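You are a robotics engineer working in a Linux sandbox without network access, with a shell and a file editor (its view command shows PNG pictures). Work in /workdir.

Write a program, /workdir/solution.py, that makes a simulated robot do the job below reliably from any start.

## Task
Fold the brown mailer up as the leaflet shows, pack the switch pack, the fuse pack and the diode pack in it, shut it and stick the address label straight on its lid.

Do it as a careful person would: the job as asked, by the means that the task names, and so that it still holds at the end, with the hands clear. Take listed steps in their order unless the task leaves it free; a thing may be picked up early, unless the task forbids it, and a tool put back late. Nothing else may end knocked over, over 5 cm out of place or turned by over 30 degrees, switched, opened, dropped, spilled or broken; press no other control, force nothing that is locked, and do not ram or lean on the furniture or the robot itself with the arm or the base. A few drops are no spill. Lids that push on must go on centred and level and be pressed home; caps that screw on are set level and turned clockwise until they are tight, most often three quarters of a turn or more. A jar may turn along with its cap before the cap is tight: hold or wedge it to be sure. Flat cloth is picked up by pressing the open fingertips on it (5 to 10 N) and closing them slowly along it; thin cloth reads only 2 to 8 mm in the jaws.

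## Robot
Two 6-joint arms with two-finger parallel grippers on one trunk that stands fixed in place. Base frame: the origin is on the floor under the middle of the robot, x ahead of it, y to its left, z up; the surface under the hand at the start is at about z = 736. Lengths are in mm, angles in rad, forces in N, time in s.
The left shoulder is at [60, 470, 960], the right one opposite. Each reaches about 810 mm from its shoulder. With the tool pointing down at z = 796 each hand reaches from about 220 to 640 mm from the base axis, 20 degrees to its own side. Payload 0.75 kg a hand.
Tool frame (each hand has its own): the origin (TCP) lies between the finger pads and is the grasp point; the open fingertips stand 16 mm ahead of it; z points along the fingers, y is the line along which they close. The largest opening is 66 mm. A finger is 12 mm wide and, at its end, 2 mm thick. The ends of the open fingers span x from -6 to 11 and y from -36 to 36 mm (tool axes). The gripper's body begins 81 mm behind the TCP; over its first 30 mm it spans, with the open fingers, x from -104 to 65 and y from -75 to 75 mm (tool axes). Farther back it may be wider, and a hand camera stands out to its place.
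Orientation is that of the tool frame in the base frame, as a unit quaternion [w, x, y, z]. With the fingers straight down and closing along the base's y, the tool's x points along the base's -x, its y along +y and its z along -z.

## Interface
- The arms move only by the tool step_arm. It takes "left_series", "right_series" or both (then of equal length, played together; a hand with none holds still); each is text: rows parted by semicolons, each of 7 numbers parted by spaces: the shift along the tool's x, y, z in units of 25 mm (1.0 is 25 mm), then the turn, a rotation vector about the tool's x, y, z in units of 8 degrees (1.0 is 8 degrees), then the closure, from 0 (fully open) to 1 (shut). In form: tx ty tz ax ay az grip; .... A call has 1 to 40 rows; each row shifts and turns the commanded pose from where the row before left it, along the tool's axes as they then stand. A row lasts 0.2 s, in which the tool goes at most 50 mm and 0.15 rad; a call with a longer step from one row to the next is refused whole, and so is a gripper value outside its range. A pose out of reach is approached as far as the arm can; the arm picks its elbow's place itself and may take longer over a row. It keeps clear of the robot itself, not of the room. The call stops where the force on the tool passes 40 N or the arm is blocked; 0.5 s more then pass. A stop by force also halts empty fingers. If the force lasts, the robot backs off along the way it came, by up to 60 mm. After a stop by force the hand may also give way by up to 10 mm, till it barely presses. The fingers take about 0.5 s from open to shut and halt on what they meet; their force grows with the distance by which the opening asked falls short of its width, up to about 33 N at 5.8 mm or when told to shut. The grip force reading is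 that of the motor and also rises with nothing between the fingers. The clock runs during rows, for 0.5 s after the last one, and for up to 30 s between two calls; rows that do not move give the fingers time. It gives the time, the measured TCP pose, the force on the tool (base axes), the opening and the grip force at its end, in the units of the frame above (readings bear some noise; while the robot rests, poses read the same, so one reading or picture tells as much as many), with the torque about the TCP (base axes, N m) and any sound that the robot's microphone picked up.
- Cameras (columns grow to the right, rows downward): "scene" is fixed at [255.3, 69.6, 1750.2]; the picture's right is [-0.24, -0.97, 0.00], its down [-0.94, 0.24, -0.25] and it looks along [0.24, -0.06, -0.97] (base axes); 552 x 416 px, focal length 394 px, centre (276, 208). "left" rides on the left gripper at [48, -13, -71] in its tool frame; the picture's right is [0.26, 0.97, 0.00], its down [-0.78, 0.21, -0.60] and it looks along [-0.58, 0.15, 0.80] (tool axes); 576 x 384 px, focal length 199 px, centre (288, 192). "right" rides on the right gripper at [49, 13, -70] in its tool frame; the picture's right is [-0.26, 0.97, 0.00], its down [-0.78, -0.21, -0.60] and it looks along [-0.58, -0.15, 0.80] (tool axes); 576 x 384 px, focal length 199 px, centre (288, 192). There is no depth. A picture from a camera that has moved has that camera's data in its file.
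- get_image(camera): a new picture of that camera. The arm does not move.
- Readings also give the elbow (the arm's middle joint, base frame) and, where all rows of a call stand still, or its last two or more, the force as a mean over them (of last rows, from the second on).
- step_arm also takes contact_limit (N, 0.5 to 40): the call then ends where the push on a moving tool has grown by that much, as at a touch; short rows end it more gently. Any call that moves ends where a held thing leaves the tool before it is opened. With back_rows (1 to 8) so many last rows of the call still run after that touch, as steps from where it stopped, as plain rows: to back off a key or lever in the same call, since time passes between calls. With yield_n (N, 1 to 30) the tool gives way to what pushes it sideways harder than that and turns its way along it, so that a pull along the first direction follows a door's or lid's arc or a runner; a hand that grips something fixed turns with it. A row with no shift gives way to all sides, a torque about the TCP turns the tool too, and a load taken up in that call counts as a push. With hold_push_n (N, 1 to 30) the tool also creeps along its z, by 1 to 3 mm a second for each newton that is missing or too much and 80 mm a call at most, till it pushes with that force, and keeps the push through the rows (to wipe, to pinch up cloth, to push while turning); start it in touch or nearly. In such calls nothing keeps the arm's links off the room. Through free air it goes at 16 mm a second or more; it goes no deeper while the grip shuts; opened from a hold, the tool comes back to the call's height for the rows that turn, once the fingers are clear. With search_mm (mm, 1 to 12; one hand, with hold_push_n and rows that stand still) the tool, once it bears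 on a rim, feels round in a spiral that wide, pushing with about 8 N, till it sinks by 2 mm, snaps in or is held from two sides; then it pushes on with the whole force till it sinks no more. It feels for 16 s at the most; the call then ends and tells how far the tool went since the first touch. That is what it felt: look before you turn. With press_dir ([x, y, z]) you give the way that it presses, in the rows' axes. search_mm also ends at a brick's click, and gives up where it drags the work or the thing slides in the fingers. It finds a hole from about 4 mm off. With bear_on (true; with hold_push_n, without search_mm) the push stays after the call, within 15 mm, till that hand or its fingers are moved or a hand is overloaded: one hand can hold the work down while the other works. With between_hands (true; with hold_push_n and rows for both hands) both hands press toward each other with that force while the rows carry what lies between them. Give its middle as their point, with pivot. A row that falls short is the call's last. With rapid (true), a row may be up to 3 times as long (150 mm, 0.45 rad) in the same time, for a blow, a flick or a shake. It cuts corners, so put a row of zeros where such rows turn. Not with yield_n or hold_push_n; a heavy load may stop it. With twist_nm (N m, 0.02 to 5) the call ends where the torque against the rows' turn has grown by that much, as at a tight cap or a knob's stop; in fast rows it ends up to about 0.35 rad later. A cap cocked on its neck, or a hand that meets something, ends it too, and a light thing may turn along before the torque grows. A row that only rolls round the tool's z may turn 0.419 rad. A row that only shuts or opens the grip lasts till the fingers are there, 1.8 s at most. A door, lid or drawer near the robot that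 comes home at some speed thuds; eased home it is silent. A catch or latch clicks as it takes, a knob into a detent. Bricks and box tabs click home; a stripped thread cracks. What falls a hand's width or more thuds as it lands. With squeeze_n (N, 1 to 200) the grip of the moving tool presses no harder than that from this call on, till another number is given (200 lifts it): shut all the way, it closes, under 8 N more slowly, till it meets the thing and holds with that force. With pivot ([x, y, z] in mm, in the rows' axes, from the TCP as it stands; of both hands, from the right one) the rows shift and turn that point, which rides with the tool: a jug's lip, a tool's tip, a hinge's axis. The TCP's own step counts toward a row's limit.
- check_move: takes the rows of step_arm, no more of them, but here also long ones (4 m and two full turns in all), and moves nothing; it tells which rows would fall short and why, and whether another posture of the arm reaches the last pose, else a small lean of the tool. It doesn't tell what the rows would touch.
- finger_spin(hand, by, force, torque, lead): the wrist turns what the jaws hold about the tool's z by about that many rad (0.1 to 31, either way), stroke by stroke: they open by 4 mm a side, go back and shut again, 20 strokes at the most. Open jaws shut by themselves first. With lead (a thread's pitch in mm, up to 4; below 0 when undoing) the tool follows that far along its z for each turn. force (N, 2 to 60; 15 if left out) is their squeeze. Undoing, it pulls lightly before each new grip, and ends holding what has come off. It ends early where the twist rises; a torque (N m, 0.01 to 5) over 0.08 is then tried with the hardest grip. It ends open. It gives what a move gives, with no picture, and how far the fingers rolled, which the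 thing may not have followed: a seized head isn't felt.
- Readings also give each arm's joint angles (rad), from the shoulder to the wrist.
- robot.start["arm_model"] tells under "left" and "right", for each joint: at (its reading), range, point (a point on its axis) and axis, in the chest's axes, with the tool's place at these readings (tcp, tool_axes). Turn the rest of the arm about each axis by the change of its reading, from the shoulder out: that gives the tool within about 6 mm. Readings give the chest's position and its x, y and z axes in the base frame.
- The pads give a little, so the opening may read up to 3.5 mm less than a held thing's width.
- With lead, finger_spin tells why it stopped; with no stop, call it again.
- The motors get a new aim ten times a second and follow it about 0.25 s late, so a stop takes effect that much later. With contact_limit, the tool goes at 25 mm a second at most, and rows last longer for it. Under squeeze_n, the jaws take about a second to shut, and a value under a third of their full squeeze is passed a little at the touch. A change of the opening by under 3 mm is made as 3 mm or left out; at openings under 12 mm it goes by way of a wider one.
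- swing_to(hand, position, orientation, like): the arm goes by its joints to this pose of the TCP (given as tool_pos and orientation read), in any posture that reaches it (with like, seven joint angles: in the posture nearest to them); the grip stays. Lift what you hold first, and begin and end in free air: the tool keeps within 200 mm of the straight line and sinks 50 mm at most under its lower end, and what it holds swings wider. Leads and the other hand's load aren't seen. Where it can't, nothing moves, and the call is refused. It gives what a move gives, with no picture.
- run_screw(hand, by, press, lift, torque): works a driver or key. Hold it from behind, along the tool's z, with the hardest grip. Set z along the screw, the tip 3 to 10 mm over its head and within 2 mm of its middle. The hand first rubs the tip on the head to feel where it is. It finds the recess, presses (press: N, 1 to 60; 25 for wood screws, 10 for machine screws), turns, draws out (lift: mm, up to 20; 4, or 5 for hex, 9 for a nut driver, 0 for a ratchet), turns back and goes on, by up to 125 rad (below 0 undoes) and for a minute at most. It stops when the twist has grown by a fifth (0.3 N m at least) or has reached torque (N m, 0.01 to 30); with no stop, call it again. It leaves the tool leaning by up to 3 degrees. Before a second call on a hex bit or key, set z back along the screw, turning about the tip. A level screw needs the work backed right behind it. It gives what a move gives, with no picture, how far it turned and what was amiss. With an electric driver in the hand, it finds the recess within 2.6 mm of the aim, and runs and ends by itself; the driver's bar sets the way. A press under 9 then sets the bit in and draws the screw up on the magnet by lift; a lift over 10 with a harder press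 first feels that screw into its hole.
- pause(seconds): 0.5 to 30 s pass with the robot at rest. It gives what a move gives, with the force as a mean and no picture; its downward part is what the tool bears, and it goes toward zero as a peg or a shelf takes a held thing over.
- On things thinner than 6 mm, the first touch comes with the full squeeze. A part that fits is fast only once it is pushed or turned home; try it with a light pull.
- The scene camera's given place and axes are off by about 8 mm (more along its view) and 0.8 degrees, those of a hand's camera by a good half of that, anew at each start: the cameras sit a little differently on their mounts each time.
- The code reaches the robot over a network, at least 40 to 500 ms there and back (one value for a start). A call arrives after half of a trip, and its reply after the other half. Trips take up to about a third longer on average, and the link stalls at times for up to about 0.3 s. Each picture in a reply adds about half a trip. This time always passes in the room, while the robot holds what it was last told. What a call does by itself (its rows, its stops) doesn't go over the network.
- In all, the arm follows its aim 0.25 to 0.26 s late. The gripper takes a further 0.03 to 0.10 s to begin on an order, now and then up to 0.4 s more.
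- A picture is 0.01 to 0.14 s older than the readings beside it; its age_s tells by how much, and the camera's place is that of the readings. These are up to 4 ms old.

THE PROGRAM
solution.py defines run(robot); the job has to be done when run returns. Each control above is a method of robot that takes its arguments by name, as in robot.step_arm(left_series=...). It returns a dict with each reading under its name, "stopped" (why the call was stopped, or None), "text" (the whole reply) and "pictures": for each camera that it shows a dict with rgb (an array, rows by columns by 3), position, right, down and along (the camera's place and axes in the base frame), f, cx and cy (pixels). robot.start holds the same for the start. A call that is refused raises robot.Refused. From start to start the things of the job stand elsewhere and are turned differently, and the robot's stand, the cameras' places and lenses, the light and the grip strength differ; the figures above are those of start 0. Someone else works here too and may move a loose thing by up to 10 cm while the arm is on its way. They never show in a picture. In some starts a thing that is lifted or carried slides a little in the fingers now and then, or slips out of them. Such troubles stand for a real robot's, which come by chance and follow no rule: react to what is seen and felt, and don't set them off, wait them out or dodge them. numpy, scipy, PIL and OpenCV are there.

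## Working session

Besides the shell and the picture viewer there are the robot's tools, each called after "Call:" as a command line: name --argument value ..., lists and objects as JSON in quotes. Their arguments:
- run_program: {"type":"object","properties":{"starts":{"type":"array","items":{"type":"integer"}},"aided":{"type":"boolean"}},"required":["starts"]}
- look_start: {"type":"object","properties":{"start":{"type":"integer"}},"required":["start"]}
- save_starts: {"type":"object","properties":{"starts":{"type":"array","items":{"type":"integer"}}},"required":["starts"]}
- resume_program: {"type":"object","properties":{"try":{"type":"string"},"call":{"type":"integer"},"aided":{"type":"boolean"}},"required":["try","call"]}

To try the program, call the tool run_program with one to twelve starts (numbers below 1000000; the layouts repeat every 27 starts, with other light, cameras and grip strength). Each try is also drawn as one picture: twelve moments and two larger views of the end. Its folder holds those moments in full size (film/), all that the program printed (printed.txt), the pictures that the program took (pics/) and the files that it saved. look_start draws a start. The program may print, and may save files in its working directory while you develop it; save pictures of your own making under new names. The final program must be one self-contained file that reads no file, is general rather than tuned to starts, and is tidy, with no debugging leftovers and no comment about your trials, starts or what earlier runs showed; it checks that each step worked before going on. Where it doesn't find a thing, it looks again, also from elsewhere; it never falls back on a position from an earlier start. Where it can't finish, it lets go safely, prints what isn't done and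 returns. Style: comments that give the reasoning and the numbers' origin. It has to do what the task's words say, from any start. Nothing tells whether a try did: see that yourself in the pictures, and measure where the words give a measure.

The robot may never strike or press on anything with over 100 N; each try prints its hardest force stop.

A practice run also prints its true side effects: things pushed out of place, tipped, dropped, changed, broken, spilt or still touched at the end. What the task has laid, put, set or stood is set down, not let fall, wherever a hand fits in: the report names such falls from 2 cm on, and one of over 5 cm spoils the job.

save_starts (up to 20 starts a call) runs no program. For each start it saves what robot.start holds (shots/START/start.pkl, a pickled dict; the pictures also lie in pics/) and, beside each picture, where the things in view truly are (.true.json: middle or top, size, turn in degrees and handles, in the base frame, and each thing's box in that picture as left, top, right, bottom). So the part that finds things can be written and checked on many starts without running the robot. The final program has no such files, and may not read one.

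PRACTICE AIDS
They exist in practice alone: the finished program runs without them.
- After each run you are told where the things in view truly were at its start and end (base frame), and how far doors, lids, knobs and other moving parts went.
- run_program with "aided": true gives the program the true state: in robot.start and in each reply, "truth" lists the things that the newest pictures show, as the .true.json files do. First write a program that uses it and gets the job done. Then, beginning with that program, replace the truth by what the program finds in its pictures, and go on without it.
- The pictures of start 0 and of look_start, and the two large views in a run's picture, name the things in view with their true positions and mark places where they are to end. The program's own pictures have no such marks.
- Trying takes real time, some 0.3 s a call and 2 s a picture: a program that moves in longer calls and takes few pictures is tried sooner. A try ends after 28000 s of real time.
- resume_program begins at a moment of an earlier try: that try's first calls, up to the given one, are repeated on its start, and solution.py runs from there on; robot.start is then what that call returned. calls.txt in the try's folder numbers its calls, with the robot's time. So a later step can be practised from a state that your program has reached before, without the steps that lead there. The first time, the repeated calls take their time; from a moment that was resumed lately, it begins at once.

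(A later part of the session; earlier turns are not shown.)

```bash
cd /workdir && cat dev/sheet.py; python3 dev/sheet.py 2 1.4 runs/081_start8/pics/477_right.png runs/081_start8/film/11_807s.png; tail -20 runs/081_start8/calls.txt | cut -c1-200
```

```text
import sys,glob,os
from PIL import Image,ImageDraw
def sheet(files,out='/workdir/v/s.png',cols=3,scale=1.0):
    ims=[Image.open(f).convert('RGB') for f in files]
    w=int(max(i.width for i in ims)*scale);h=int(max(i.height for i in ims)*scale)
    W=Image.new('RGB',(w*cols,h*((len(ims)+cols-1)//cols)))
    for k,(i,f) in enumerate(zip(ims,files)):
        i=i.resize((int(i.width*scale),int(i.height*scale)),Image.LANCZOS); ImageDraw.Draw(i).text((3,3),os.path.basename(f),fill=(255,255,0))
        W.paste(i,(w*(k%cols),h*(k//cols)))
    W.save(out)
if __name__=='__main__':
    sheet(sys.argv[3:],cols=int(sys.argv[1]),scale=float(sys.argv[2]))
396 770.0 s step_arm
397 772.1 s step_arm
398 772.3 s get_image
399 772.6 s get_image
400 778.3 s step_arm
401 778.6 s get_image
402 778.9 s get_image
403 780.5 s step_arm
404 782.0 s step_arm
405 787.9 s step_arm
406 790.2 s step_arm
407 792.8 s step_arm
408 795.1 s step_arm
409 797.4 s step_arm
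410 799.9 s step_arm
411 802.2 s step_arm
412 804.4 s step_arm
413 806.0 s step_arm
414 806.1 s get_image
415 806.5 s get_image
```

View /workdir/v/s.png

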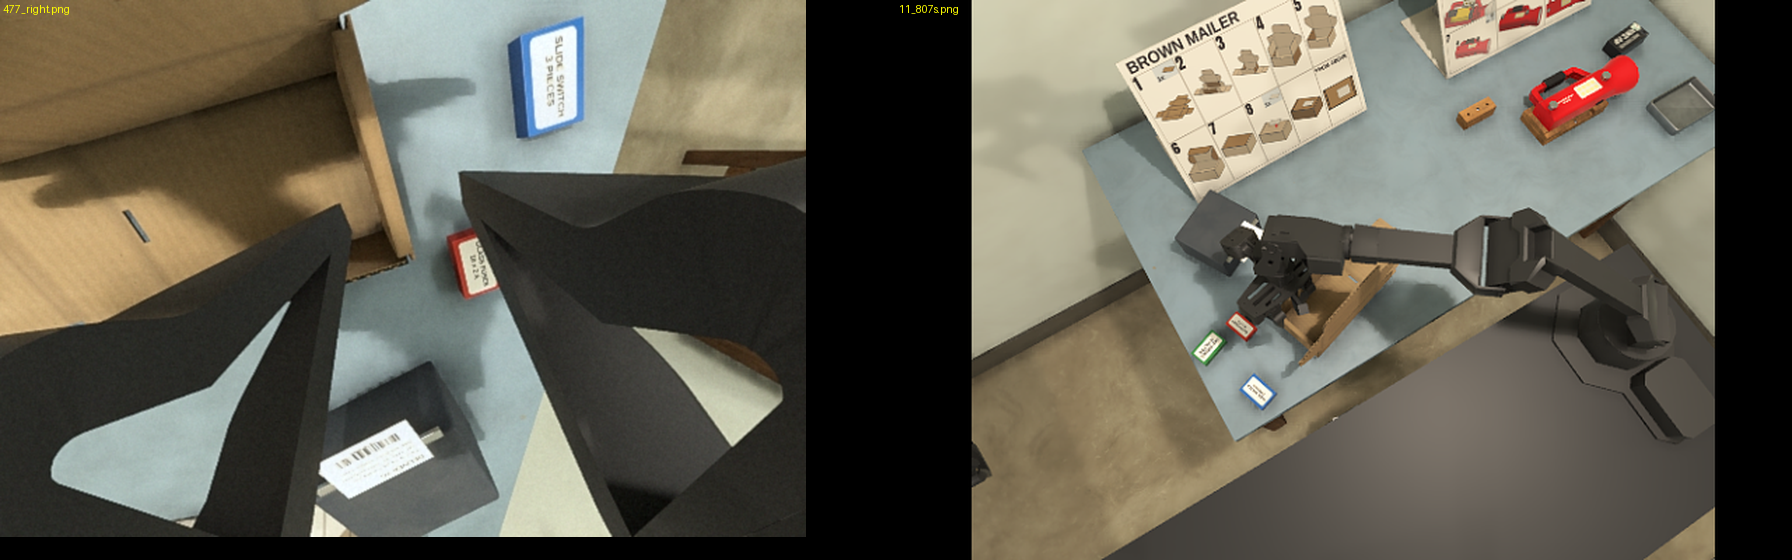

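```bash
cd /workdir && cat > dev/x_lock.py <<'EOF'
def st(b,tag,*arms):
    A=SPY.angles(); log(tag,' '.join(f'{SHORT[k]}{A[k]:.1f}'+('' if tname(k) in SPY.fresh else '?') for k in ['front wall','back wall',*side_panels('right')]),SPY.truth['brown mailer']['tilt'],*[(tipm(b,a,0,0).round(),fm(b,a),float(a.reading('gripper_width'))) for a in arms])
def main(robot):
    b=begin(robot,Handler); rig=b.rig
    s=b.shape; log(ps(b.mailer.pose))
    rig.pause(20); st(b,'wait')
    def keys_for(shape, ways):
        on = Key(placed(ways.axes,TIP,ways.spot), 0, shape, NAMES, speed=12, wait=0.2)
        return [backed_off(on, 20, 25), backed_off(on, 0, 6), on]
    k=Stroke(s,all_ways([(78.5,0,68)],(0,180),(90,80),(0,180)),keys_for)
    c,parts=cast_task(b.room,rig.arms,Task([k]),b.mailer.pose); log(len(k.ways.cost),c)
    p=parts[0]; log(wstr(p)); L=p.arm
    b.approach(parts); b.reach_in(p); keys=b.keys(p)
    rig.move(b.path(p,keys[2:3])); st(b,'on',L)
    for n in (4,8,12,16,20,25,30):
        rig.move(Path(L).wait(.4,push=-n*Z).wait(.4)); st(b,f'push{n}',L)
    rig.pause(10); st(b,'wait',L)
    b.lift_off(L); st(b,'off',L); rig.move(Path(L).by(50*Z)); b.look(L)
    save(b,'')
EOF
N=8 ./go.sh x_lock 081_start8/state_415
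```

```text
421 823s push8 F88.0 B87.9 Ro89.6 Rt80.2 Ri99.1 0 (array([79.,  0., 68.]), array([-5., -8.,  6.]), 65.9)
422 825s push12 F88.0 B87.9 Ro89.6 Rt80.2 Ri99.1 0 (array([79.,  0., 68.]), array([-5., -8.,  6.]), 65.9)
423 827s push16 F88.0 B87.9 Ro89.6 Rt80.2 Ri99.1 0 (array([79.,  0., 68.]), array([-5., -8.,  6.]), 65.9)
424 829s push20 F88.0 B87.9 Ro89.6 Rt80.2 Ri99.1 0 (array([79.,  0., 68.]), array([-5., -8.,  6.]), 65.9)
425 830s push25 F88.0 B87.9 Ro89.6 Rt80.2 Ri99.1 0 (array([79.,  0., 68.]), array([-5., -8.,  6.]), 65.9)
426 832s push30 F88.0 B87.9 Ro89.6 Rt80.2 Ri99.1 0 (array([79.,  0., 68.]), array([-5., -8.,  6.]), 65.9)
426 832s wait F88.0 B87.9 Ro89.6 Rt80.2 Ri99.1 0 (array([79.,  0., 68.]), array([-5., -8.,  6.]), 65.9)
427 834s off F88.0 B87.9 Ro89.6 Rt80.2 Ri99.1 0 (array([ 82.,   0., 113.]), array([-5., -8.,  6.]), 65.9)
```

Call:
resume_program --try "081_start8" --call 415 --aided true

```text
start 8: the program crashed; ended at 856 s after 16 calls; force stops 1, the hardest at 40 N; side effects: wp box right roll is still touched; picture: runs/082_start8/film.png
truly, at the start (base frame, mm): brown mailer middle [460.0, -242.0, 746.0], turned 3.0 degrees; switch pack middle [305.0, 65.0, 753.0], turned 39.0 degrees; brown mailer inside top [460.0, -238.0, 748.0], turned 3.0 degrees; fuse pack middle [399.0, 77.0, 753.0], turned 27.0 degrees; diode pack middle [413.0, 158.0, 753.0], turned 112.0 degrees; address label middle [541.0, 6.0, 820.0], turned -60.0 degrees; brown mailer left outer wall middle [346.0, -249.0, 746.0], turned to -0.0 degrees (shut 90.0, open 0.0); brown mailer left wall top middle [311.0, -251.0, 746.0], turned to -0.0 degrees (shut 90.0, open 0.0); brown mailer left back ear middle [353.0, -167.0, 746.0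], turned to 0.0 degrees (shut 90.0, open 0.0); brown mailer tuck flap middle [446.0, -1.0, 746.0], turned to -0.0 degrees (shut 90.0, open 0.0); brown mailer left inner wall middle [277.0, -253.0, 746.0], turned to -0.0 degrees (shut 90.0, open 0.0); brown mailer left front ear middle [363.0, -330.0, 746.0], turned to -0.0 degrees (shut 90.0, open 0.0); brown mailer back wall middle [456.0, -159.0, 746.0], turned to -0.0 degrees (shut 90.0, open 0.0); brown mailer left lid wing middle [356.0, -84.0, 746.0], turned to 0.0 degrees (shut 90.0, open 0.0); brown mailer front wall middle [465.0, -325.0, 746.0], turned to 0.0 degrees (shut 90.0, open 0.0); brown mailer lid middle [451.0, -78.0, 746.0], turned to -0.0 degrees (shut 90.0, open 0.0)
truly, at the end (base frame, mm): brown mailer middle [370.0, -74.0, 746.0], turned 110.0 degrees; switch pack middle [294.0, 116.0, 753.0], turned 20.0 degrees; brown mailer inside top [366.0, -75.0, 748.0], turned 110.0 degrees; fuse pack middle [418.0, 87.0, 753.0], turned 20.0 degrees; diode pack middle [413.0, 158.0, 753.0], turned 112.0 degrees; address label middle [541.0, 6.0, 820.0], turned -60.0 degrees; brown mailer right wall top middle [342.0, 1.0, 810.0], turned to 84.6 degrees (shut 90.0, open 0.0); brown mailer right inner wall middle [343.0, -2.0, 779.0], turned to 94.7 degrees (shut 90.0, open 0.0); brown mailer right outer wall middle [341.0, 4.0, 778.0], turned to 89.6 degrees (shut 90.0, open 0.0); brown mailer right lid wing middle [286.0, -3.0, 859.0], turned to 0.7 degrees (shut 90.0, open 0.0); brown mailer lid middle [319.0, -93.0, 859.0], turned to 0.4 degrees (shut 90.0, open 0.0); brown mailer front wall middle [419.0, -56.0, 778.0], turned to 88.4 degrees (shut 90.0, open 0.0); brown mailer back wall middle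 [321.0, -92.0, 778.0], turned to 88.6 degrees (shut 90.0, open 0.0); brown mailer tuck flap middle [318.0, -93.0, 937.0], turned to -0.0 degrees (shut 90.0, open 0.0); brown mailer left lid wing middle [351.0, -182.0, 859.0], turned to -1.4 degrees (shut 90.0, open 0.0); brown mailer left front ear middle [454.0, -152.0, 776.0], turned to -1.1 degrees (shut 90.0, open 0.0)
truly, parts that move: brown mailer left outer wall turns from 90 (shut) to 0 (open) degrees: -0 at the start, -0 to -0 on the way, -0 at the end; brown mailer left wall top turns from 90 (shut) to 0 (open) degrees: -0 at the start, -0 to -0 on the way, -0 at the end; brown mailer left back ear turns from 90 (shut) to 0 (open) degrees: 0 at the start, -1 to 0 on the way, -1 at the end; brown mailer tuck flap turns from 90 (shut) to 0 (open) degrees: -0 at the start, -0 to -0 on the way, -0 at the end; brown mailer left inner wall turns from 90 (shut) to 0 (open) degrees: -0 at the start, -0 to -0 on the way, -0 at the end; brown mailer left front ear turns from 90 (shut) to 0 (open) degrees: -0 at the start, -1.1 to -0 on the way, -1.1 at the end; brown mailer back wall turns from 90 (shut) to 0 (open) degrees: -0 at the start, -0 to 88.6 on the way, 88.6 at the end; brown mailer left lid wing turns from 90 (shut) to 0 (open) degrees: 0 at the start, -1.4 to 0 on the way, -1.4 at the end
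test
```

```bash
cd /workdir && cat runs/082_start8/log.txt
```

```text
415 806s (370.2,-70.8)/109.1
416 827s wait F88.0 B87.9 Ro89.6 Rt80.2 Ri99.1 0
416 827s 8 0.0005977607645076377
416 827s L@[78,0,68] az-0 el80 r180 f0
419 837s look (370.9,-71.3)/109.0 M[371,-72,746]/109/0 F88 B88 RBe89 RFe89 Ro90 Rt80 Ri99
422 842s on F88.1 B88.1 Ro89.6 Rt80.2 Ri99.1 0 (array([77.,  0., 69.]), array([-5., -1.,  5.]), 0.0)
423 844s push4 F88.3 B88.3 Ro90.1 Rt80.2 Ri99.0 0 (array([77.,  1., 68.]), array([ 1., -1.,  8.]), 0.0)
424 846s push8 F88.3 B88.3 Ro90.1 Rt80.2 Ri99.0 0 (array([77.,  1., 68.]), array([-9., -3., 12.]), 0.0)
425 848s push12 F88.4 B88.4 Ro89.8 Rt80.4 Ri98.8 0 (array([77.,  1., 68.]), array([-5., -2., 13.]), 0.0)
426 850s push16 F88.4 B88.4 Ro89.6 Rt80.6 Ri98.6 0 (array([78.,  1., 68.]), array([-12.,  -4.,  15.]), 0.0)
427 851s push20 F88.4 B88.4 Ro89.6 Rt81.0 Ri98.3 0 (array([78.,  1., 68.]), array([-6., -1., 17.]), 0.0)
428 853s push25 F88.4 B88.4 Ro89.6 Rt82.5 Ri96.8 0 (array([78.,  1., 67.]), array([-9., -3., 25.]), 0.0)
429 854s STOP stopped in row 3 (left hand): the force on the tool passed its limit at 40 N (the readings are from after the stop); the commanded pose is now the mea
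431 856s play:565 < move:540 < main:2015 < run:1967 Setback('a move was cut short (stopped in row 3 (left hand): the force on the tool passed i)')
```

```bash
cd /workdir && cat > dev/words.py <<'EOF'
import pickle,sys,glob,re,collections
C=collections.defaultdict(list)
for f in sorted(glob.glob(f'runs/{sys.argv[1]}*/log.pkl')):
    h=open(f,'rb')
    while True:
        try: e=pickle.load(h)
        except Exception: break
        for l in e.get('text','').split('\n'):
            C[re.sub(r'[-\d.]+','#',l)[:70]].append((f[5:-8],e['n']))
        for k in e: C['KEY '+k].append((f[5:-8],e['n']))
for k,v in C.items():
    if not re.match(r'(KEY )?(left|right|chest)',k): print(len(v),v[-1],k)
EOF
python3 dev/words.py '0[78]' | head -60
```

```text
960 ('082_start8', 431) time: #
1365 ('082_start8', 431) KEY stopped
1365 ('082_start8', 431) KEY text
960 ('082_start8', 431) KEY time
1365 ('082_start8', 431) KEY truth
1365 ('082_start8', 431) KEY n
1365 ('082_start8', 431) KEY call
1365 ('082_start8', 431) KEY camera
1365 ('082_start8', 431) KEY cmd
1365 ('082_start8', 431) KEY mailer
1365 ('082_start8', 431) KEY true
405 ('082_start8', 419) taken
405 ('082_start8', 419) KEY taken
88 ('082_start8', 431) stops so far: #, the hardest at # N
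2 ('082_start8', 429) stopped in row # (left hand): the force on the tool passed its limit a
88 ('082_start8', 431) KEY stops so far
1 ('070_start8', 346) KEY stopped in row 4 (left hand)
2 ('072_start8', 389) stopped in row # (right hand): the force on the tool passed its limit 
1 ('071_start8', 355) KEY stopped in row 8 (right hand)
1 ('072_start8', 389) KEY stopped in row 4 (right hand)
1 ('075_start8', 286) stopped in row # (left hand): the held thing left the tool; the comman
1 ('075_start8', 286) KEY stopped in row 8 (left hand)
1 ('081_start8', 409) heard: click
1 ('081_start8', 409) KEY heard
1 ('082_start8', 429) KEY stopped in row 3 (left hand)
```

```bash
cd /workdir
cat src/30_kinematics.py src/50_room.py; cat dev/ed.py
```

```text
# ---------------------------------------------------------------------------
# The arms' kinematics and shape
# ---------------------------------------------------------------------------
# Six joints: waist, shoulder, elbow, forearm roll, wrist pitch, tool roll.  At
# zero the arm points straight up.  The lengths
# follow from the joints' places in robot.start["arm_model"].

UPPER_ARM, FOREARM, HAND = 305.85, 300.0, 199.7
JOINT_AXES = Z, Y, Y, Z, Y, Z
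SHOULDER = {'left': np.array([60.0, 470.0, 960.0]), 'right': np.array([60.0, -470.0, 960.0])}
# The joints' ranges less a margin.  The wrist pitch stays well above zero and
# the elbow bent, because the robot's own solver loses its way at both.
JOINT_LOW = np.array([-2.6, -1.2, 0.3, -2.95, 0.3, -2.95])
JOINT_HIGH = np.array([2.6, 1.37, 2.7, 2.95, 2.1, 2.95])

OPEN = 66.0
# A fingertip is a chisel edge at this z of the tool, between these two x.
TIP_Z, TIP_X = 15.5, (-1.0, 8.5)
TIP = np.array([np.mean(TIP_X), 0.0, TIP_Z])
FINGER_TAPER = 0.38  # how much thicker a finger gets per mm from its tip


def link_frames(shoulder, q):
    """The frames of the six joints and, last, of the tool."""
    frames = [shift(shoulder)]
    for j, (axis, length) in enumerate(zip(JOINT_AXES, (0, 0, UPPER_ARM, FOREARM, 0, 0))):
        frames.append(frames[-1] @ shift(length * Z) @ turn(axis, np.degrees(q[..., j])))
    return frames[1:] + [frames[-1] @ shift(HAND * Z)]


def forward(shoulder, q):
    return link_frames(shoulder, q)[-1]


def backward(shoulder, tool):
    """Joints for a tool pose, elbow up and wrist pitch positive.  Out of reach,
    the elbow comes out straight, which is outside its allowed range."""
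    wrist = apply(tool, -HAND * Z) - shoulder
    cos_elbow = np.clip((dot(wrist, wrist) - UPPER_ARM ** 2 - FOREARM ** 2) / (2 * UPPER_ARM * FOREARM), -1, 1)
    waist, elbow = np.arctan2(wrist[..., 1], wrist[..., 0]), np.arccos(cos_elbow)
    lift = (np.arctan2(norm(wrist[..., :2]), wrist[..., 2])
            - np.arctan2(FOREARM * np.sin(elbow), UPPER_ARM + FOREARM * cos_elbow))
    forearm = (turn(Z, np.degrees(waist)) @ turn(Y, np.degrees(lift + elbow)))[..., :3, :3]
    m = np.swapaxes(forearm, -1, -2) @ tool[..., :3, :3]
    return np.stack([waist, lift, elbow, np.arctan2(m[..., 1, 2], m[..., 0, 2]),
                     np.arccos(np.clip(m[..., 2, 2], -1, 1)), np.arctan2(m[..., 2, 1], -m[..., 2, 0])], -1)


def joint_margin(q):
    """How far (rad) the nearest joint is from its end.  The wrist bends less toward
    the side of the big camera, which would meet the forearm."""
    camera_side = 2.1 - 0.55 * np.clip(-1.3 * np.cos(q[..., 5]), 0, 1) - q[..., 4]
    return np.minimum(np.minimum(q - JOINT_LOW, JOINT_HIGH - q).min(-1), camera_side)


def trunk_gap(shoulder, tool):
    """The robot keeps the centre line of an arm 222 mm from the base's axis.  This is how much farther it is."""
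    wrist = apply(tool, -HAND * Z)
    points = [shoulder + share * (wrist - shoulder) for share in (0.7, 0.85, 1)]
    return norm(np.array(points + [apply(tool, -HAND / 2 * Z), tool[..., :3, 3]]) * LEVEL).min(0) - 222


def hand_balls(gap):
    """Balls (x, y, z, radius in the tool frame) that fill the hand at this opening."""
    balls = []
    for back in (3, 8, 15, 24, 36, 52, 70):  # each finger is a wedge that widens from its tip
        r = min(1 + 0.21 * back, 14)
        balls += [(x, side * (gap / 2 + 0.95 * r), TIP_Z - back, r) for side in (-1, 1)
                  for x in (TIP_X[0] - 0.4 * back + r, TIP_X[1] + 0.24 * back - r)]
    balls += [(x, y, -90, 15) for x in (-10, 10) for y in (-63, 63)]  # the ends of the fingers' rail
    balls += [(0, y, -95, 24) for y in (-36, 36)]
    balls += [(52, 0, -84, 19), (-80, 0, -112, 32)]  # the two cameras
    balls += [(-4, 0, -112, 38), (0, 0, -158, 36), (0, 0, -HAND, 42)]  # motors and wrist
    return np.array(balls, float)


# The fingers' tips, middles and roots and the hand's body; they suffice for coarse checks.
SPARSE = np.r_[4, 7, 16, 19, 24:39]


def moved_balls(pose, balls):
    centres = balls[:, :3] @ np.swapaxes(pose[..., :3, :3], -1, -2) + pose[..., None, :3, 3]
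    return np.concatenate([centres, np.broadcast_to(balls[:, 3:], centres.shape[:-1] + (1,))], -1)


FOREARM_BALLS = np.array([(0, 0, z, 40) for z in (0, 60, 120, 180, 240)], float)


def balls_apart(a, b):
    """The least gap between two sets of balls."""
    gaps = norm(a[..., :, None, :3] - b[..., None, :, :3]) - a[..., :, None, 3] - b[..., None, :, 3]
    return gaps.min((-1, -2))
# ---------------------------------------------------------------------------
# The other things on the table
# ---------------------------------------------------------------------------

PACKS = {'switch pack': (56.0, 40.0), 'fuse pack': (52.0, 32.0), 'diode pack': (58.0, 36.0)}
PACK_HEIGHT = 16.0
LABEL = (70.0, 46.0)
LABEL_HEIGHT = 75.5
# The label lies on its feeder's front edge; the feeder's middle is this far along the label's y.
FEEDER, FEEDER_BEHIND = (120.0, 120.0), 60.0

# How things look from above: rectangles round one middle, with colours divided by the table's.
WHITE = (1.6, 1.4, 1.25)
LOOKS = {name: [(size, colour), (np.multiply(size, (0.89, 0.74)), WHITE)] for (name, size), colour
         in zip(PACKS.items(), ((0.35, 0.6, 1.05), (1.5, 0.35, 0.27), (0.5, 0.9, 0.48)))}
LOOKS['label'] = [(FEEDER, (0.5, 0.47, 0.45)), (LABEL, WHITE)]


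def hues(rgb, brightness):
    """Two colour ratios and the brightness, with the given weight; all are 0 on the table."""
    red, green, blue = np.moveaxis(rgb, 2, 0)
    grey = rgb.mean(2)
    return np.dstack([(red - blue) / (grey + 0.1), (2 * green - red - blue) / (grey + 0.1), brightness * (grey - 1)])


def spot(view, name, near, spread, yaws, cell):
    """Find a pack or the label by its looks; near is at the height of its top.
    Gives the correlation and the pose of its top."""
    width, brightness = (100, 3.0) if name == 'label' else (80, 0.4)

    def draw(yaw, ticks):
        local = apply(turn(Z, -yaw), np.stack(np.meshgrid(ticks, ticks, [0.0]), -1)[:, :, 0])
        rgb = np.ones(local.shape)
        for size, colour in LOOKS[name]:
            inside = (np.divide(size, 2) - abs(local[..., :2])).min(-1)
            rgb += (colour - rgb) * np.clip(inside / cell + 0.5, 0, 1)[..., None]
        return hues(cv2.GaussianBlur(rgb, (0, 0), 0.8), brightness)

    return best_match(view, hues(view.rgb, brightness), draw, width, np.asarray(near), spread, yaws, cell,
                      cv2.TM_CCOEFF_NORMED)


def disc(radius):
    return cv2.getStructuringElement(cv2.MORPH_ELLIPSE, (2 * int(radius) + 1,) * 2)


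def morph(mask, operation, radius):
    return cv2.morphologyEx(mask.astype(np.uint8), operation, disc(radius)) > 0


def rectangle_corners(size, z=0.0):
    return np.array([(-1, -1, 1), (1, -1, 1), (1, 1, 1), (-1, 1, 1)]) * [size[0] / 2, size[1] / 2, z]


class Room:
    """What hands and mailer have to keep clear of, as plan views with a height each.

    A thing's picture, cast on the table from the scene camera, covers its true
    footprint, so the plans err on the safe side."""

    CELL = 4.0
    XS, YS = np.arange(-200, 1200, CELL), np.arange(-1100, 1100, CELL)
    # The robot's mounting plate ends at this x and z; a turret stands under each shoulder.
    PLATE_X, PLATE_Z, TURRET = 187.0, 833.0, 85.0

    def __init__(self, view, mailer, packs, label):
        self.table_z = mailer.pose[2, 3]
        self.places = np.stack(np.meshgrid(self.XS, self.YS, [self.table_z], indexing='ij'), -1)[:, :, 0]
        pixels = view.project(self.places)
        bare = (cv2.GaussianBlur(abs(view.warmth), (0, 0), 1) < 0.085) & view.table & (view.grey > 0.5)
        plate = self.places[..., 0] < self.PLATE_X
        bare = self.large(morph((view.sample(bare, pixels) > 0.5) & ~plate, cv2.MORPH_OPEN, 2))
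        hull = cv2.convexHull(self.places[bare][:, :2].astype(np.float32))
        hull = cv2.approxPolyDP(hull, 6, True)[:, 0]
        sides = np.roll(hull, -1, 0) - hull
        self.inward = -unit(sides[sides[:, 0].argmin()])  # along the table's left edge
        rightward = self.inward[::-1] * [1, -1]
        self.off_table = self.distances(self.polygon(hull))
        self.from_edge = self.distances(~self.polygon(hull))
        # The table goes on behind the leaflets and to the right of the picture.
        top = self.polygon(np.concatenate([hull + a * self.inward + b * rightward
                                           for a in (0, 500) for b in (0, 500)]))
        known = [mailer.corners(name) for name in NAMES]
        known += [apply(pose, rectangle_corners(PACKS[name])) for name, pose in packs.items()]
        feeder = np.concatenate([apply(label, rectangle_corners(FEEDER, z) + FEEDER_BEHIND * Y)
                                 for z in (0, -LABEL_HEIGHT)])
        known += [feeder, apply(label, rectangle_corners(LABEL))]
        known = np.any([self.polygon(view.ground(view.project(c), self.table_z)) for c in known], 0)
        things = morph(top & ~plate & ~morph(bare, cv2.MORPH_DILATE, 1) & ~morph(known, cv2.MORPH_DILATE, 3),
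                       cv2.MORPH_OPEN, 3)
        depth = self.places[..., :2] @ self.inward - (hull @ self.inward).min()
        turrets = np.any([norm((self.places - s) * LEVEL) < self.TURRET for s in SHOULDER.values()], 0)
        # Small things are as low as the wooden block, large ones as the torch; the leaflets stand at the back.
        self.layers = {'things': (self.distances(things), self.table_z + 40),
                       'large things': (self.distances(self.large(things)), self.table_z + 82),
                       'leaflets': (self.distances(self.large(things & (depth > 400))), self.table_z + 270),
                       'feeder': (self.distances(self.polygon(feeder)), label[2, 3]),
                       'label': (self.distances(self.polygon(apply(label, rectangle_corners(LABEL)))), label[2, 3]),
                       'plate': (self.distances(plate), self.PLATE_Z),
                       'turrets': (self.distances(turrets), 1000.0)}
        self.put_packs(packs)

    def put_packs(self, packs):
        plan = np.zeros(self.places.shape[:2], bool)
        for name, pose in packs.items():
            plan |= self.polygon(apply(pose, rectangle_corners(PACKS[name])))
        self.layers['packs'] = (self.distances(plan), self.table_z + PACK_HEIGHT)

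    def polygon(self, points):
        """The plan of the points' convex hull."""
        cells = np.rint((points[:, :2] - [self.XS[0], self.YS[0]]) / self.CELL).astype(np.int32)
        plan = np.zeros(self.places.shape[:2], np.uint8)
        return cv2.fillConvexPoly(plan, cv2.convexHull(cells[:, ::-1].copy()), 1) > 0

    def large(self, plan):
        """The plan's connected patches of more than 80 cm2."""
        labels, _ = ndimage.label(plan)
        return plan & (np.bincount(labels.ravel())[labels] * self.CELL ** 2 > 8000)

    def distances(self, plan):
        cells = cv2.distanceTransform((~plan).astype(np.uint8), cv2.DIST_L2, cv2.DIST_MASK_PRECISE)
        return np.minimum(cells, 1000) * np.float32(self.CELL)

    def cells(self, points):
        return tuple(np.clip((points[..., k] - ticks[0]) / self.CELL + 0.5, 0, len(ticks) - 1).astype(np.int32)
                     for k, ticks in enumerate((self.XS, self.YS)))

    def clearance(self, balls, layers=None):
        """The least gap between a set of balls and the things in the room."""
        cells, nearest = self.cells(balls), np.inf
        for distances, top in (self.layers[name] for name in layers or self.layers):
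            nearest = np.minimum(nearest, distances[cells] ** 2 + np.maximum(balls[..., 2] - top, 0) ** 2)
        return (np.sqrt(nearest) - balls[..., 3]).min(-1)

    def crowding(self, mailer, stations):
        """How badly the mailer, in its present shape, lies at these stations: from 0 (well) to 1 (not at all)."""
        rim = apply(mailer.at(np.eye(4)).frames[EDGE_PANEL], EDGE_POINT)[::3]
        rim = moved_balls(stations, np.c_[rim, np.zeros(len(rim))])
        raised = rim[:, rim[0, :, 2] > self.table_z + 25]
        corners = moved_balls(stations, np.c_[PANELS['bottom'].outline, np.zeros((4, 2))])
        tight = [(35 - self.clearance(rim, ('things', 'large things', 'feeder'))) / 30,
                 np.minimum((20 - self.clearance(rim, ('packs',))) / 20, 0.95),  # a pack may at worst be nudged
                 self.off_table[self.cells(corners)].max(1) / 45,
                 self.off_table[self.cells(rim)].max(1) / 400]
        if raised.size:
            tight.append((30 - self.clearance(raised, ('plate', 'label', 'leaflets'))) / 25)
        return np.max(tight, 0)
def sub(f,a,b):
    import glob
    f=glob.glob(f'/workdir/src/{f}*.py')[0] if f[0].isdigit() else '/workdir/'+f
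    s=open(f).read(); assert s.count(a)==1,(f,a,s.count(a)); open(f,'w').write(s.replace(a,b))
```

```bash
cd /workdir && cat > /tmp/e.py <<'EOF'
import sys; sys.path.insert(0,'/workdir/dev')
from ed import sub
sub('35',"self.heard = ''","self.clicks = 0")
sub('35',"self.heard += ''.join(line for line in reply['text'].splitlines() if 'sound' in line)","self.clicks += 'click' in reply.get('heard', '')")
sub('dev/hooks.py',"if 'sound' in l or","if 'heard' in l or")
sub('dev/hooks.py',"b.rig.__dict__.update(st['rig'])","b.rig.clicks=0; b.rig.__dict__.update(st['rig'])")
sub('55',"""        off = arc[-1]._replace(gap=30.0, wait=0.6, speed=60)
        return [backed_off(near, 15, 10), near, *arc, arc[-1]._replace(gap=0.0, wait=1.6), off, backed_off(off, 85, 0)]
""","""        angles, _, depth, gap = stages[-1]
        shut, tilted = (key(angles, pitch, depth, gap, speed=14, wait=1.0)._replace(gap=0.0) for pitch in (90, 102))
        off = arc[-1]._replace(gap=30.0, speed=60)
        return [backed_off(near, 15, 10), near, *arc, shut, *2 * [tilted, tilted._replace(gap=30.0, wait=0.6)], off, backed_off(off, 85, 0)]
""")
sub('55',"""then the hand swings over the top and shuts.
""","""then the hand swings over the top and shuts.
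    Last it tilts inward, which shears the inner wall down and its tab into the slot.
""")
sub('70',"""def right_back_wall(shape):""","""def right_back_wall(shape, side):""")
sub('70',"""    return Task([pinching(shape, 'tuck', spots_on('tuck', 36, (-40, 0, 40), MID), (upright, {'back wall': 88, 'lid': shape.angles['lid']}), 2)])""",
"""    wing = f'{opposite(side)} wing'
    return Task([pinching(shape, wing, spots_on(wing, 36, [SIDES[side] * 10], MID), (upright, upright))])""")
sub('20',"""Panel = namedtuple""","""def opposite(side):
    return 'left' if side == 'right' else 'right'


Panel = namedtuple""")
sub('dev/x_back.py',"(right_back_wall,1,","(lambda s,d=d:right_back_wall(s,d),1,")
sub('dev/x_back.py',"lambda A,sl=sl:sl(A)>255)","lambda A,d=d:B.rig.clicks>(d=='left'))")
EOF
python3 /tmp/e.py; python3 build.py; cat dev/ways.py dev/why.py all.sh dev/mock.py; python3 - <<'EOF'
import sys; sys.path[:0]=['/workdir','/workdir/dev']
import lib; from lib import *
s=Mailer().bent({'front wall':82,'back wall':80})
for e in (146,152,158,164):
    lib.EAR_CREASE=e
    print(e,[(len(t.strokes[0].ways.cost),t.strokes[0].ways.cost.min(initial=99).round(1)) for t in (fold_back_ear(s,'right'),fold_front_ear(s.bent({'right back ear':85}),'right'))])
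print(spots_on('left wing',36,[10],MID),spots_on('right wing',36,[-10],MID))
EOF
```

```text
import sys; sys.path.insert(0,'/workdir/dev'); from why import *
def show(st,n=8):
    w=st.ways; o=np.argsort(w.cost)[:n]; r=[]
    for i in o:
        a=w.axes[i]; z=-a[:3,2]; az=heading(z); el=np.degrees(np.arcsin(np.clip(z[2],-1,1))); ro=-yaw_of(inverse(leaning(az,el,0))@a)%360
        r.append('%d/%d/%d/%d/%.2g:%.1f'%(round(az),round(el),round(ro),w.finger[i],w.follow[i],w.cost[i]))
    print(len(w.cost),*r)
import sys; sys.path.insert(0,'/workdir'); import lib; from lib import *
import collections
def why(make,pick=0,limit=14):
    got=[]; old=lib.Stroke
    lib.Stroke=lambda shape,ways,keys_for,also=(),fingers=(1,):got.append((shape,ways,keys_for,fingers))
    make(); lib.Stroke=old; shape,ways,kf,fingers=got[pick]; worst=[(9,)]*len(ways.cost)
    for k,key in enumerate(kf(shape,ways)):
        hand=hand_balls(key.gap); balls=moved_balls(key.tool,hand); tips=fingertip(np.outer(fingers,ways.finger),key.gap)
        wanted=np.minimum(0.17*(TIP_Z-hand[:,2]),20)
        for n in [n for n in NAMES if n not in key.touching]+['table']:
            g=(balls[...,2] if n=='table' else key.shape.distance(balls[...,:3],[n]))-hand[:,3]; r=(g+1)/(wanted+1)
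            worst=[min(w,(r[i].min(),k,n,int(r[i].argmin()),g[i,r[i].argmin()])) for i,w in enumerate(worst)]
    for i in sorted(range(len(worst)),key=lambda i:-worst[i][0])[:limit]:
        w=worst[i]; print(ways.spot[i].round(),'head',round(heading(-ways.axes[i,:3,2])),'f',ways.finger[i],ways.follow[i],'room %.2f key %d %s ball %d gap %.0f'%w)
#!/bin/bash
# all.sh tail [layouts]: mock over layouts
cd /workdir; python3 build.py dev/aid.py dev/$1.py || exit; L=${@:2}; [ -z "$L" ] && L=$(seq 0 26)
export OMP_NUM_THREADS=1 OPENBLAS_NUM_THREADS=1
echo $L | tr ' ' '\n' | xargs -P2 -I{} sh -c 'timeout 500 python3 dev/mock.py {} >/dev/null 2>&1'
for s in $L; do f=/tmp/mock/$s/log.txt; if grep -q DONE $f; then echo -n "$s:d$(grep -c drag $f)t$(grep -c tow $f)s$(grep -c SETB $f) "; else echo -n "$s:FAIL[$(tail -1 $f | cut -d" " -f3- | sed "s/SETBACK //;s/there is no place.*/place/;s/the arms find no hold.*/hold/" | cut -c1-150)] "; fi; done
"""dry run of solution.py from a saved state, without physics or pictures: python3 dev/mock.py [state]"""
import sys,os,gzip,pickle; sys.path.insert(0,'/workdir')
os.makedirs('/tmp/mock',exist_ok=True); os.chdir('/tmp/mock')
import solution as S, numpy as np
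f=sys.argv[1] if len(sys.argv)>1 else open('/workdir/dev/resume.txt').read().split()[0]
st=pickle.load(gzip.open(f'/workdir/runs/{f}.gz' if '/' in f else f'/workdir/mock/{f}.gz'))
d='/tmp/mock/'+f.replace('/','_'); os.makedirs(d,exist_ok=True); os.chdir(d)
os.environ['STATE']=f
class R:
    start=st['arms'][0]['reply']; Refused=KeyError
def move(self,*paths,**k):
    for p in paths:
        if p.rows:
            for r in p.rows: p.arm.command(r)
    S.SPY.t+=.2*max([len(p.rows) for p in paths],default=0)+1; S.SPY.n+=1
S.Rig.move=move; S.Rig.settle=lambda *a,**k:None; S.Rig.pause=lambda *a:None; S.Arm.joints=lambda s:s.q
S.Bench.look=lambda s,*a,**k:None; S.MOCK=True; S.save=lambda *a:None
_perf=S.Handler.perform
def after(f):
    def g(b,parts,*a,**k):
        keys=b.keys(parts[0]); A=dict(b.mailer.angles); r=f(b,parts,*a,**k)
        b.mailer=b.mailer.bent({**A,**S.OUT[0]})
        return r
    return g
S.Handler.perform=after(_perf)
try: S.run(R)
except SystemExit: pass
print(open('log.txt').read(),end='')
146 [(18, np.float64(2.1)), (157, np.float64(0.0))]
152 [(11, np.float64(3.0)), (143, np.float64(0.0))]
158 [(3, np.float64(3.6)), (124, np.float64(0.0))]
164 [(0, np.float64(99.0)), (86, np.float64(0.1))]
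[array([-108.3,  173. ,    1.5])] [array([108.3, 173. ,   1.5])]
```

```bash
cd /workdir && cat > /tmp/e.py <<'EOF'
import sys; sys.path.insert(0,'/workdir/dev')
from ed import sub
sub('70',"name, EAR_CREASE, 6, 78, [name]","name, EAR_CREASE, 18, 82, [name]")
sub('dev/mock.py',"        b.mailer=b.mailer.bent({**A,**S.OUT[0]})\n","        b.mailer=b.mailer.bent({**A,**S.OUT[0]}); b.rig.clicks=sum(map(b.mailer.locked,S.SIDES))\n")
EOF
python3 /tmp/e.py; time N=30 ./go.sh x_back 074_start8/state_158
```

```text
158 319s step 3 [15, 34]
163 343s tow R@[55,-94,2] az-78 el0 r270 f0(360.0,-220.0)/-90.0
164 354s engage R@[118,69,0] az-0 el40 r240 f25 L@[-45,-94,2] az-128 el0 r90 f0
174 393s step 4 [64, 44]
175 400s engage R@[195,-30,0] az-0 el0 r270 f0.25 L@[-20,-94,2] az-128 el0 r270 f0
187 425s step 5 [122, 34]
188 432s engage R@[114,-104,0] az-120 el78 r150 f0 L@[-45,-94,2] az-128 el0 r90 f0
198 458s step 6 [11]
203 475s tow R@[-55,-94,2] az-90 el0 r270 f0(340.0,-200.0)/-100.0
204 480s engage L@[-108,173,2] az155 el0 r270 f0
213 494s step 7 [3, 40]
213 494s SETBACK 7 there is no place on the table where the arms can do this
real	0m23.199s
user	0m22.705s
sys	0m0.450s
```

```bash
cd /workdir && python3 build.py; python3 - <<'EOF'
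import sys; sys.path[:0]=['/workdir','/workdir/dev']
from ways import *
s=Mailer().bent({'front wall':82,'back wall':88,'right back ear':82,'right front ear':82,'right wall top':64})
why(lambda:roll_side(s,'right'),0,8); show(roll_side(s,'right').strokes[0])
EOF
```

```text
[146.  20.   0.] head -24 f 1.0 0 room 0.67 key 14 front wall ball 28 gap 12
[146.  10.   0.] head -18 f 1.0 0 room 0.50 key 15 front wall ball 24 gap 5
[146.  15.   0.] head -24 f 1.0 0 room 0.41 key 14 front wall ball 24 gap 4
[146.  15.   0.] head -18 f 1.0 0 room 0.33 key 14 lid ball 34 gap 5
[146.   0.   0.] head -12 f 1.0 0 room 0.29 key 15 front wall ball 24 gap 3
[146.  10.   0.] head -30 f -1.0 0 room 0.27 key 14 lid ball 35 gap 5
[146.   5.   0.] head -12 f 1.0 0 room 0.25 key 14 lid ball 34 gap 3
[146.  -5.   0.] head -6 f 1.0 0 room 0.18 key 14 lid ball 34 gap 2
4 -24/0/270/1/0:1.9 -18/0/270/1/0:3.0 -24/0/270/1/0:3.8 -18/0/270/1/0:4.4
```

```bash
cd /workdir && cat > /tmp/e.py <<'EOF'
import sys; sys.path.insert(0,'/workdir/dev')
from ed import sub
sub('55',"for pitch in (90, 102))","for pitch in (87, 100))")
sub('55',"along), range(-36, 37, 6)), keys_for)","along), range(-36, 37, 4)), keys_for)")
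sub('70',"range(-20, 21, 5)","range(-28, 29, 4)")
sub('70',"((90, 85, 80), 90, 50, 23), ((90, 90, 90), 90, 52, 10))","((90, 85, 80), 90, 48, 23), ((90, 90, 90), 88, 48, 10))")
EOF
python3 /tmp/e.py; python3 build.py; python3 - <<'EOF'
import sys; sys.path[:0]=['/workdir','/workdir/dev']
from ways import *
s=Mailer().bent({'front wall':82,'back wall':88,'right back ear':82,'right front ear':82,'right wall top':64})
why(lambda:roll_side(s,'right'),0,14); show(roll_side(s,'right').strokes[0],16)
EOF
```

```text
[146.  20.   0.] head -24 f 1.0 0 room 0.71 key 14 lid ball 34 gap 12
[146.  28.   0.] head -28 f 1.0 0 room 0.66 key 1 table ball 29 gap 12
[146.  24.   0.] head -28 f 1.0 0 room 0.66 key 1 table ball 29 gap 12
[146.  12.   0.] head -20 f 1.0 0 room 0.54 key 15 front wall ball 24 gap 6
[146.   8.   0.] head -16 f 1.0 0 room 0.52 key 14 lid ball 34 gap 8
[146.  20.   0.] head -28 f 1.0 0 room 0.50 key 15 front wall ball 24 gap 6
[146.  28.   0.] head -32 f 1.0 0 room 0.50 key 14 front wall ball 28 gap 8
[146.  16.   0.] head -20 f 1.0 0 room 0.50 key 14 lid ball 34 gap 8
[146.  16.   0.] head -24 f 1.0 0 room 0.50 key 15 front wall ball 24 gap 5
[146.  24.   0.] head -24 f 1.0 0 room 0.48 key 14 lid ball 34 gap 8
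[146.   0.   0.] head -12 f 1.0 0 room 0.47 key 15 front wall ball 24 gap 5
[146.  24.   0.] head -32 f 1.0 0 room 0.43 key 14 front wall ball 28 gap 7
[146. -20.   0.] head 0 f 1.0 0 room 0.43 key 14 lid ball 34 gap 7
[146. -12.   0.] head -4 f 1.0 0 room 0.38 key 14 lid ball 34 gap 6
22 -28/0/270/1/0:1.6 -24/0/270/1/0:1.7 -28/0/270/1/0:1.9 -20/0/270/1/0:2.7 -16/0/270/1/0:2.8 -20/0/270/1/0:3.0 -24/0/270/1/0:3.1 -28/0/270/1/0:3.1 -12/0/270/1/0:3.1 -24/0/270/1/0:3.2 -32/0/270/1/0:3.3 0/0/270/1/0:3.4 -4/0/270/1/0:3.8 -32/0/270/1/0:3.8 -8/0/270/1/0:4.0 -8/0/270/1/0:4.1
```

```bash
cd /workdir && time N=22 ./go.sh x_back 074_start8/state_158
```

```text
163 343s tow R@[55,-94,2] az-78 el0 r270 f0(360.0,-220.0)/-90.0
164 354s engage R@[118,69,0] az-0 el40 r240 f25 L@[-45,-94,2] az-128 el0 r90 f0
174 393s step 4 [64, 44]
175 400s engage R@[195,-30,0] az-0 el0 r270 f0.25 L@[-20,-94,2] az-128 el0 r270 f0
187 425s step 5 [122, 34]
188 432s engage R@[114,-104,0] az-120 el78 r150 f0 L@[-45,-94,2] az-128 el0 r90 f0
198 458s step 6 [11]
203 475s tow R@[-55,-94,2] az-90 el0 r270 f0(340.0,-200.0)/-100.0
204 480s engage L@[-108,173,2] az155 el0 r270 f0
213 494s step 7 [20, 40]
218 518s tow R@[-55,-94,2] az-90 el0 r270 f0(340.0,-40.0)/120.0
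219 523s engage L@[146,24,0] az-28 el0 r270 f0 R@[-50,-94,2] az-115 el0 r270 f0
231 558s step 8 [11, 28]
232 564s engage R@[-118,69,0] az180 el40 r120 f25 L@[28,-94,2] az-78 el0 r270 f0
242 603s step 9 [65, 45]
243 606s engage R@[-195,-30,0] az180 el0 r90 f0.12 L@[20,-94,2] az-78 el0 r270 f0
255 630s step 10 [83, 28]
256 634s engage R@[-114,-104,0] az-150 el78 r90 f0 L@[45,-94,2] az-65 el0 r270 f0
266 660s step 12 [20, 36]
271 676s tow R@[-55,-94,2] az-102 el0 r270 f0(320.0,-120.0)/100.0
272 682s engage R@[-146,24,0] az-152 el0 r90 f0 L@[35,-94,2] az-65 el0 r90 f0
284 717s DONE
real	0m33.952s
user	0m33.525s
sys	0m0.510s
```

Call:
resume_program --try "074_start8" --call 158 --aided true

```text
start 8: the program crashed; ended at 558 s after 124 calls; force stops 0; side effects: none; picture: runs/083_start8/film.png
truly, at the start (base frame, mm): brown mailer middle [460.0, -242.0, 746.0], turned 3.0 degrees; switch pack middle [305.0, 65.0, 753.0], turned 39.0 degrees; brown mailer inside top [460.0, -238.0, 748.0], turned 3.0 degrees; fuse pack middle [399.0, 77.0, 753.0], turned 27.0 degrees; diode pack middle [413.0, 158.0, 753.0], turned 112.0 degrees; address label middle [541.0, 6.0, 820.0], turned -60.0 degrees; brown mailer left outer wall middle [346.0, -249.0, 746.0], turned to -0.0 degrees (shut 90.0, open 0.0); brown mailer left wall top middle [311.0, -251.0, 746.0], turned to -0.0 degrees (shut 90.0, open 0.0); brown mailer left back ear middle [353.0, -167.0, 746.0], turned to 0.0 degrees (shut 90.0, open 0.0); brown mailer tuck flap middle [446.0, -1.0, 746.0], turned to -0.0 degrees (shut 90.0, open 0.0); brown mailer left inner wall middle [277.0, -253.0, 746.0], turned to -0.0 degrees (shut 90.0, open 0.0); brown mailer left front ear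 middle [363.0, -330.0, 746.0], turned to -0.0 degrees (shut 90.0, open 0.0); brown mailer back wall middle [456.0, -159.0, 746.0], turned to -0.0 degrees (shut 90.0, open 0.0); brown mailer left lid wing middle [356.0, -84.0, 746.0], turned to 0.0 degrees (shut 90.0, open 0.0); brown mailer front wall middle [465.0, -325.0, 746.0], turned to 0.0 degrees (shut 90.0, open 0.0); brown mailer lid middle [451.0, -78.0, 746.0], turned to -0.0 degrees (shut 90.0, open 0.0)
truly, at the end (base frame, mm): brown mailer middle [378.0, -227.0, 746.0], turned -78.0 degrees; switch pack middle [305.0, 65.0, 753.0], turned 39.0 degrees; brown mailer inside top [382.0, -227.0, 748.0], turned -78.0 degrees; fuse pack middle [399.0, 77.0, 753.0], turned 27.0 degrees; diode pack middle [413.0, 158.0, 753.0], turned 112.0 degrees; address label middle [541.0, 6.0, 820.0], turned -60.0 degrees; brown mailer left lid wing middle [422.0, -121.0, 858.0], turned to 0.1 degrees (shut 90.0, open 0.0); brown mailer left back ear middle [412.0, -116.0, 776.0], turned to -1.1 degrees (shut 90.0, open 0.0); brown mailer tuck flap middle [449.0, -213.0, 936.0], turned to -0.0 degrees (shut 90.0, open 0.0); brown mailer lid middle [441.0, -214.0, 859.0], turned to 1.2 degrees (shut 90.0, open 0.0); brown mailer left wall top middle [348.0, -81.0, 747.0], turned to -0.0 degrees (shut 90.0, open 0.0); brown mailer left outer wall middle [355.0, -115.0, 747.0], turned to 0.4 degrees (shut 90.0, open 0.0); brown mailer left inner wall middle [341.0, -48.0, 747.0], turned to -0.0 degrees (shut 90.0, open 0.0); brown mailer left front ear middle [302.0, -139.0, 776.0], turned to -1.2 degrees (shut 90.0, open 0.0); brown mailer back wall middle [433.0, -216.0, 778.0], turned to 82.8 degrees (shut 90.0, open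 0.0); brown mailer front wall middle [323.0, -239.0, 777.0], turned to 81.2 degrees (shut 90.0, open 0.0)
truly, parts that move: brown mailer left outer wall turns from 90 (shut) to 0 (open) degrees: -0 at the start, -0 to 4.2 on the way, 0.4 at the end; brown mailer left wall top turns from 90 (shut) to 0 (open) degrees: -0 at the start, -0 to -0 on the way, -0 at the end; brown mailer left back ear turns from 90 (shut) to 0 (open) degrees: 0 at the start, -1.4 to 1.1 on the way, -1.1 at the end; brown mailer tuck flap turns from 90 (shut) to 0 (open) degrees: -0 at the start, -0 to -0 on the way, -0 at the end; brown mailer left inner wall turns from 90 (shut) to 0 (open) degrees: -0 at the start, -0 to -0 on the way, -0 at the end; brown mailer left front ear turns from 90 (shut) to 0 (open) degrees: -0 at the start, -2.6 to -0 on the way, -1.2 at the end; brown mailer back wall turns from 90 (shut) to 0 (open) degrees: -0 at the start, -0 to 140.9 on the way, 82.8 at the end; brown mailer left lid wing turns from 90 (shut) to 0 (open) degrees: 0 at the start, -0.8 to 0.2 on the way, 0.1 at the end
test
```

```bash
cd /workdir && W=400 ./l.sh
```

```text
== 083_start8
161 339s look M[501,-201,746]/141/0 F81 B82
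169 358s look M[360,-217,746]/-90/0 F81 B80
174 372s engage R@[118,69,0] az-0 el40 r240 f25 L@[-45,-94,2] az-128 el0 r90 f0
202 425s perform F89|F91 B88 RBe13 T2|RBe87|B74 RBe143|RBe86|F81
205 425s look M[361,-216,746]/-90/0 F81 B74 RBe86
209 434s engage R@[195,-30,0] az-0 el0 r270 f0.25 L@[-20,-94,2] az-128 el0 r270 f0
228 464s perform F68 tip17 T17|F85 Ro3 tip0|Rt77 Ri12|Rt58 Ri2|Rt51|F81
231 464s look M[358,-215,746]/-90/0 F81 B74 RBe86 Rt51
236 478s engage R@[114,-104,0] az30 el78 r210 f0 L@[-45,-94,2] az-128 el0 r90 f0
259 516s perform F90|RFe14|RFe149|RFe153|RFe128|RFe90|F81
262 516s look M[364,-212,746]/-88/0 F81 B73 RBe85 RFe90 Rt51
271 538s look M[380,-223,746]/-80/0 F81 B73 RBe85 RFe90 Rt51
274 546s engage L@[-108,173,2] az130 el0 r90 f0
280 557s perform B85
282 557s look M[378,-227,746]/-78/0 F81 B83 RBe85 RFe90 Rt51
states 174 205 209 231 236 262 274 282
```

```bash
cd /workdir && sed -i "s/{'back wall':88},lambda A:A\['back wall'\]>85/{'back wall':83},lambda A:A['back wall']>80/" dev/x_back.py && sed -i "s/EAR_CREASE, 18, 82/EAR_CREASE, 10, 82/" src/70_folding.py && N=14 ./go.sh x_back 083_start8/state_282
```

```text
282 557s step 7 [48, 40]
287 574s tow R@[55,-94,2] az-90 el0 r90 f0(460.0,-140.0)/-50.0
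288 582s engage R@[146,4,0] az-24 el0 r90 f0 L@[-35,-94,2] az-128 el0 r90 f0
300 616s step 8 [16, 28]
306 644s tow R@[-55,-94,2] az-90 el0 r90 f0(380.0,-100.0)/100.0
307 654s engage R@[-118,69,0] az180 el40 r120 f25 L@[28,-94,2] az-65 el0 r90 f0
317 685s step 9 [64, 45]
318 688s engage R@[-195,-30,0] az180 el0 r90 f0.25 L@[20,-94,2] az-65 el0 r90 f0
330 712s step 10 [121, 28]
331 716s engage R@[-114,-104,0] az180 el66 r60 f0 L@[28,-94,2] az-65 el0 r90 f0
341 742s step 12 [48, 36]
342 746s engage R@[-146,24,0] az-156 el0 r90 f0 L@[35,-94,2] az-65 el0 r90 f0
354 781s DONE
```

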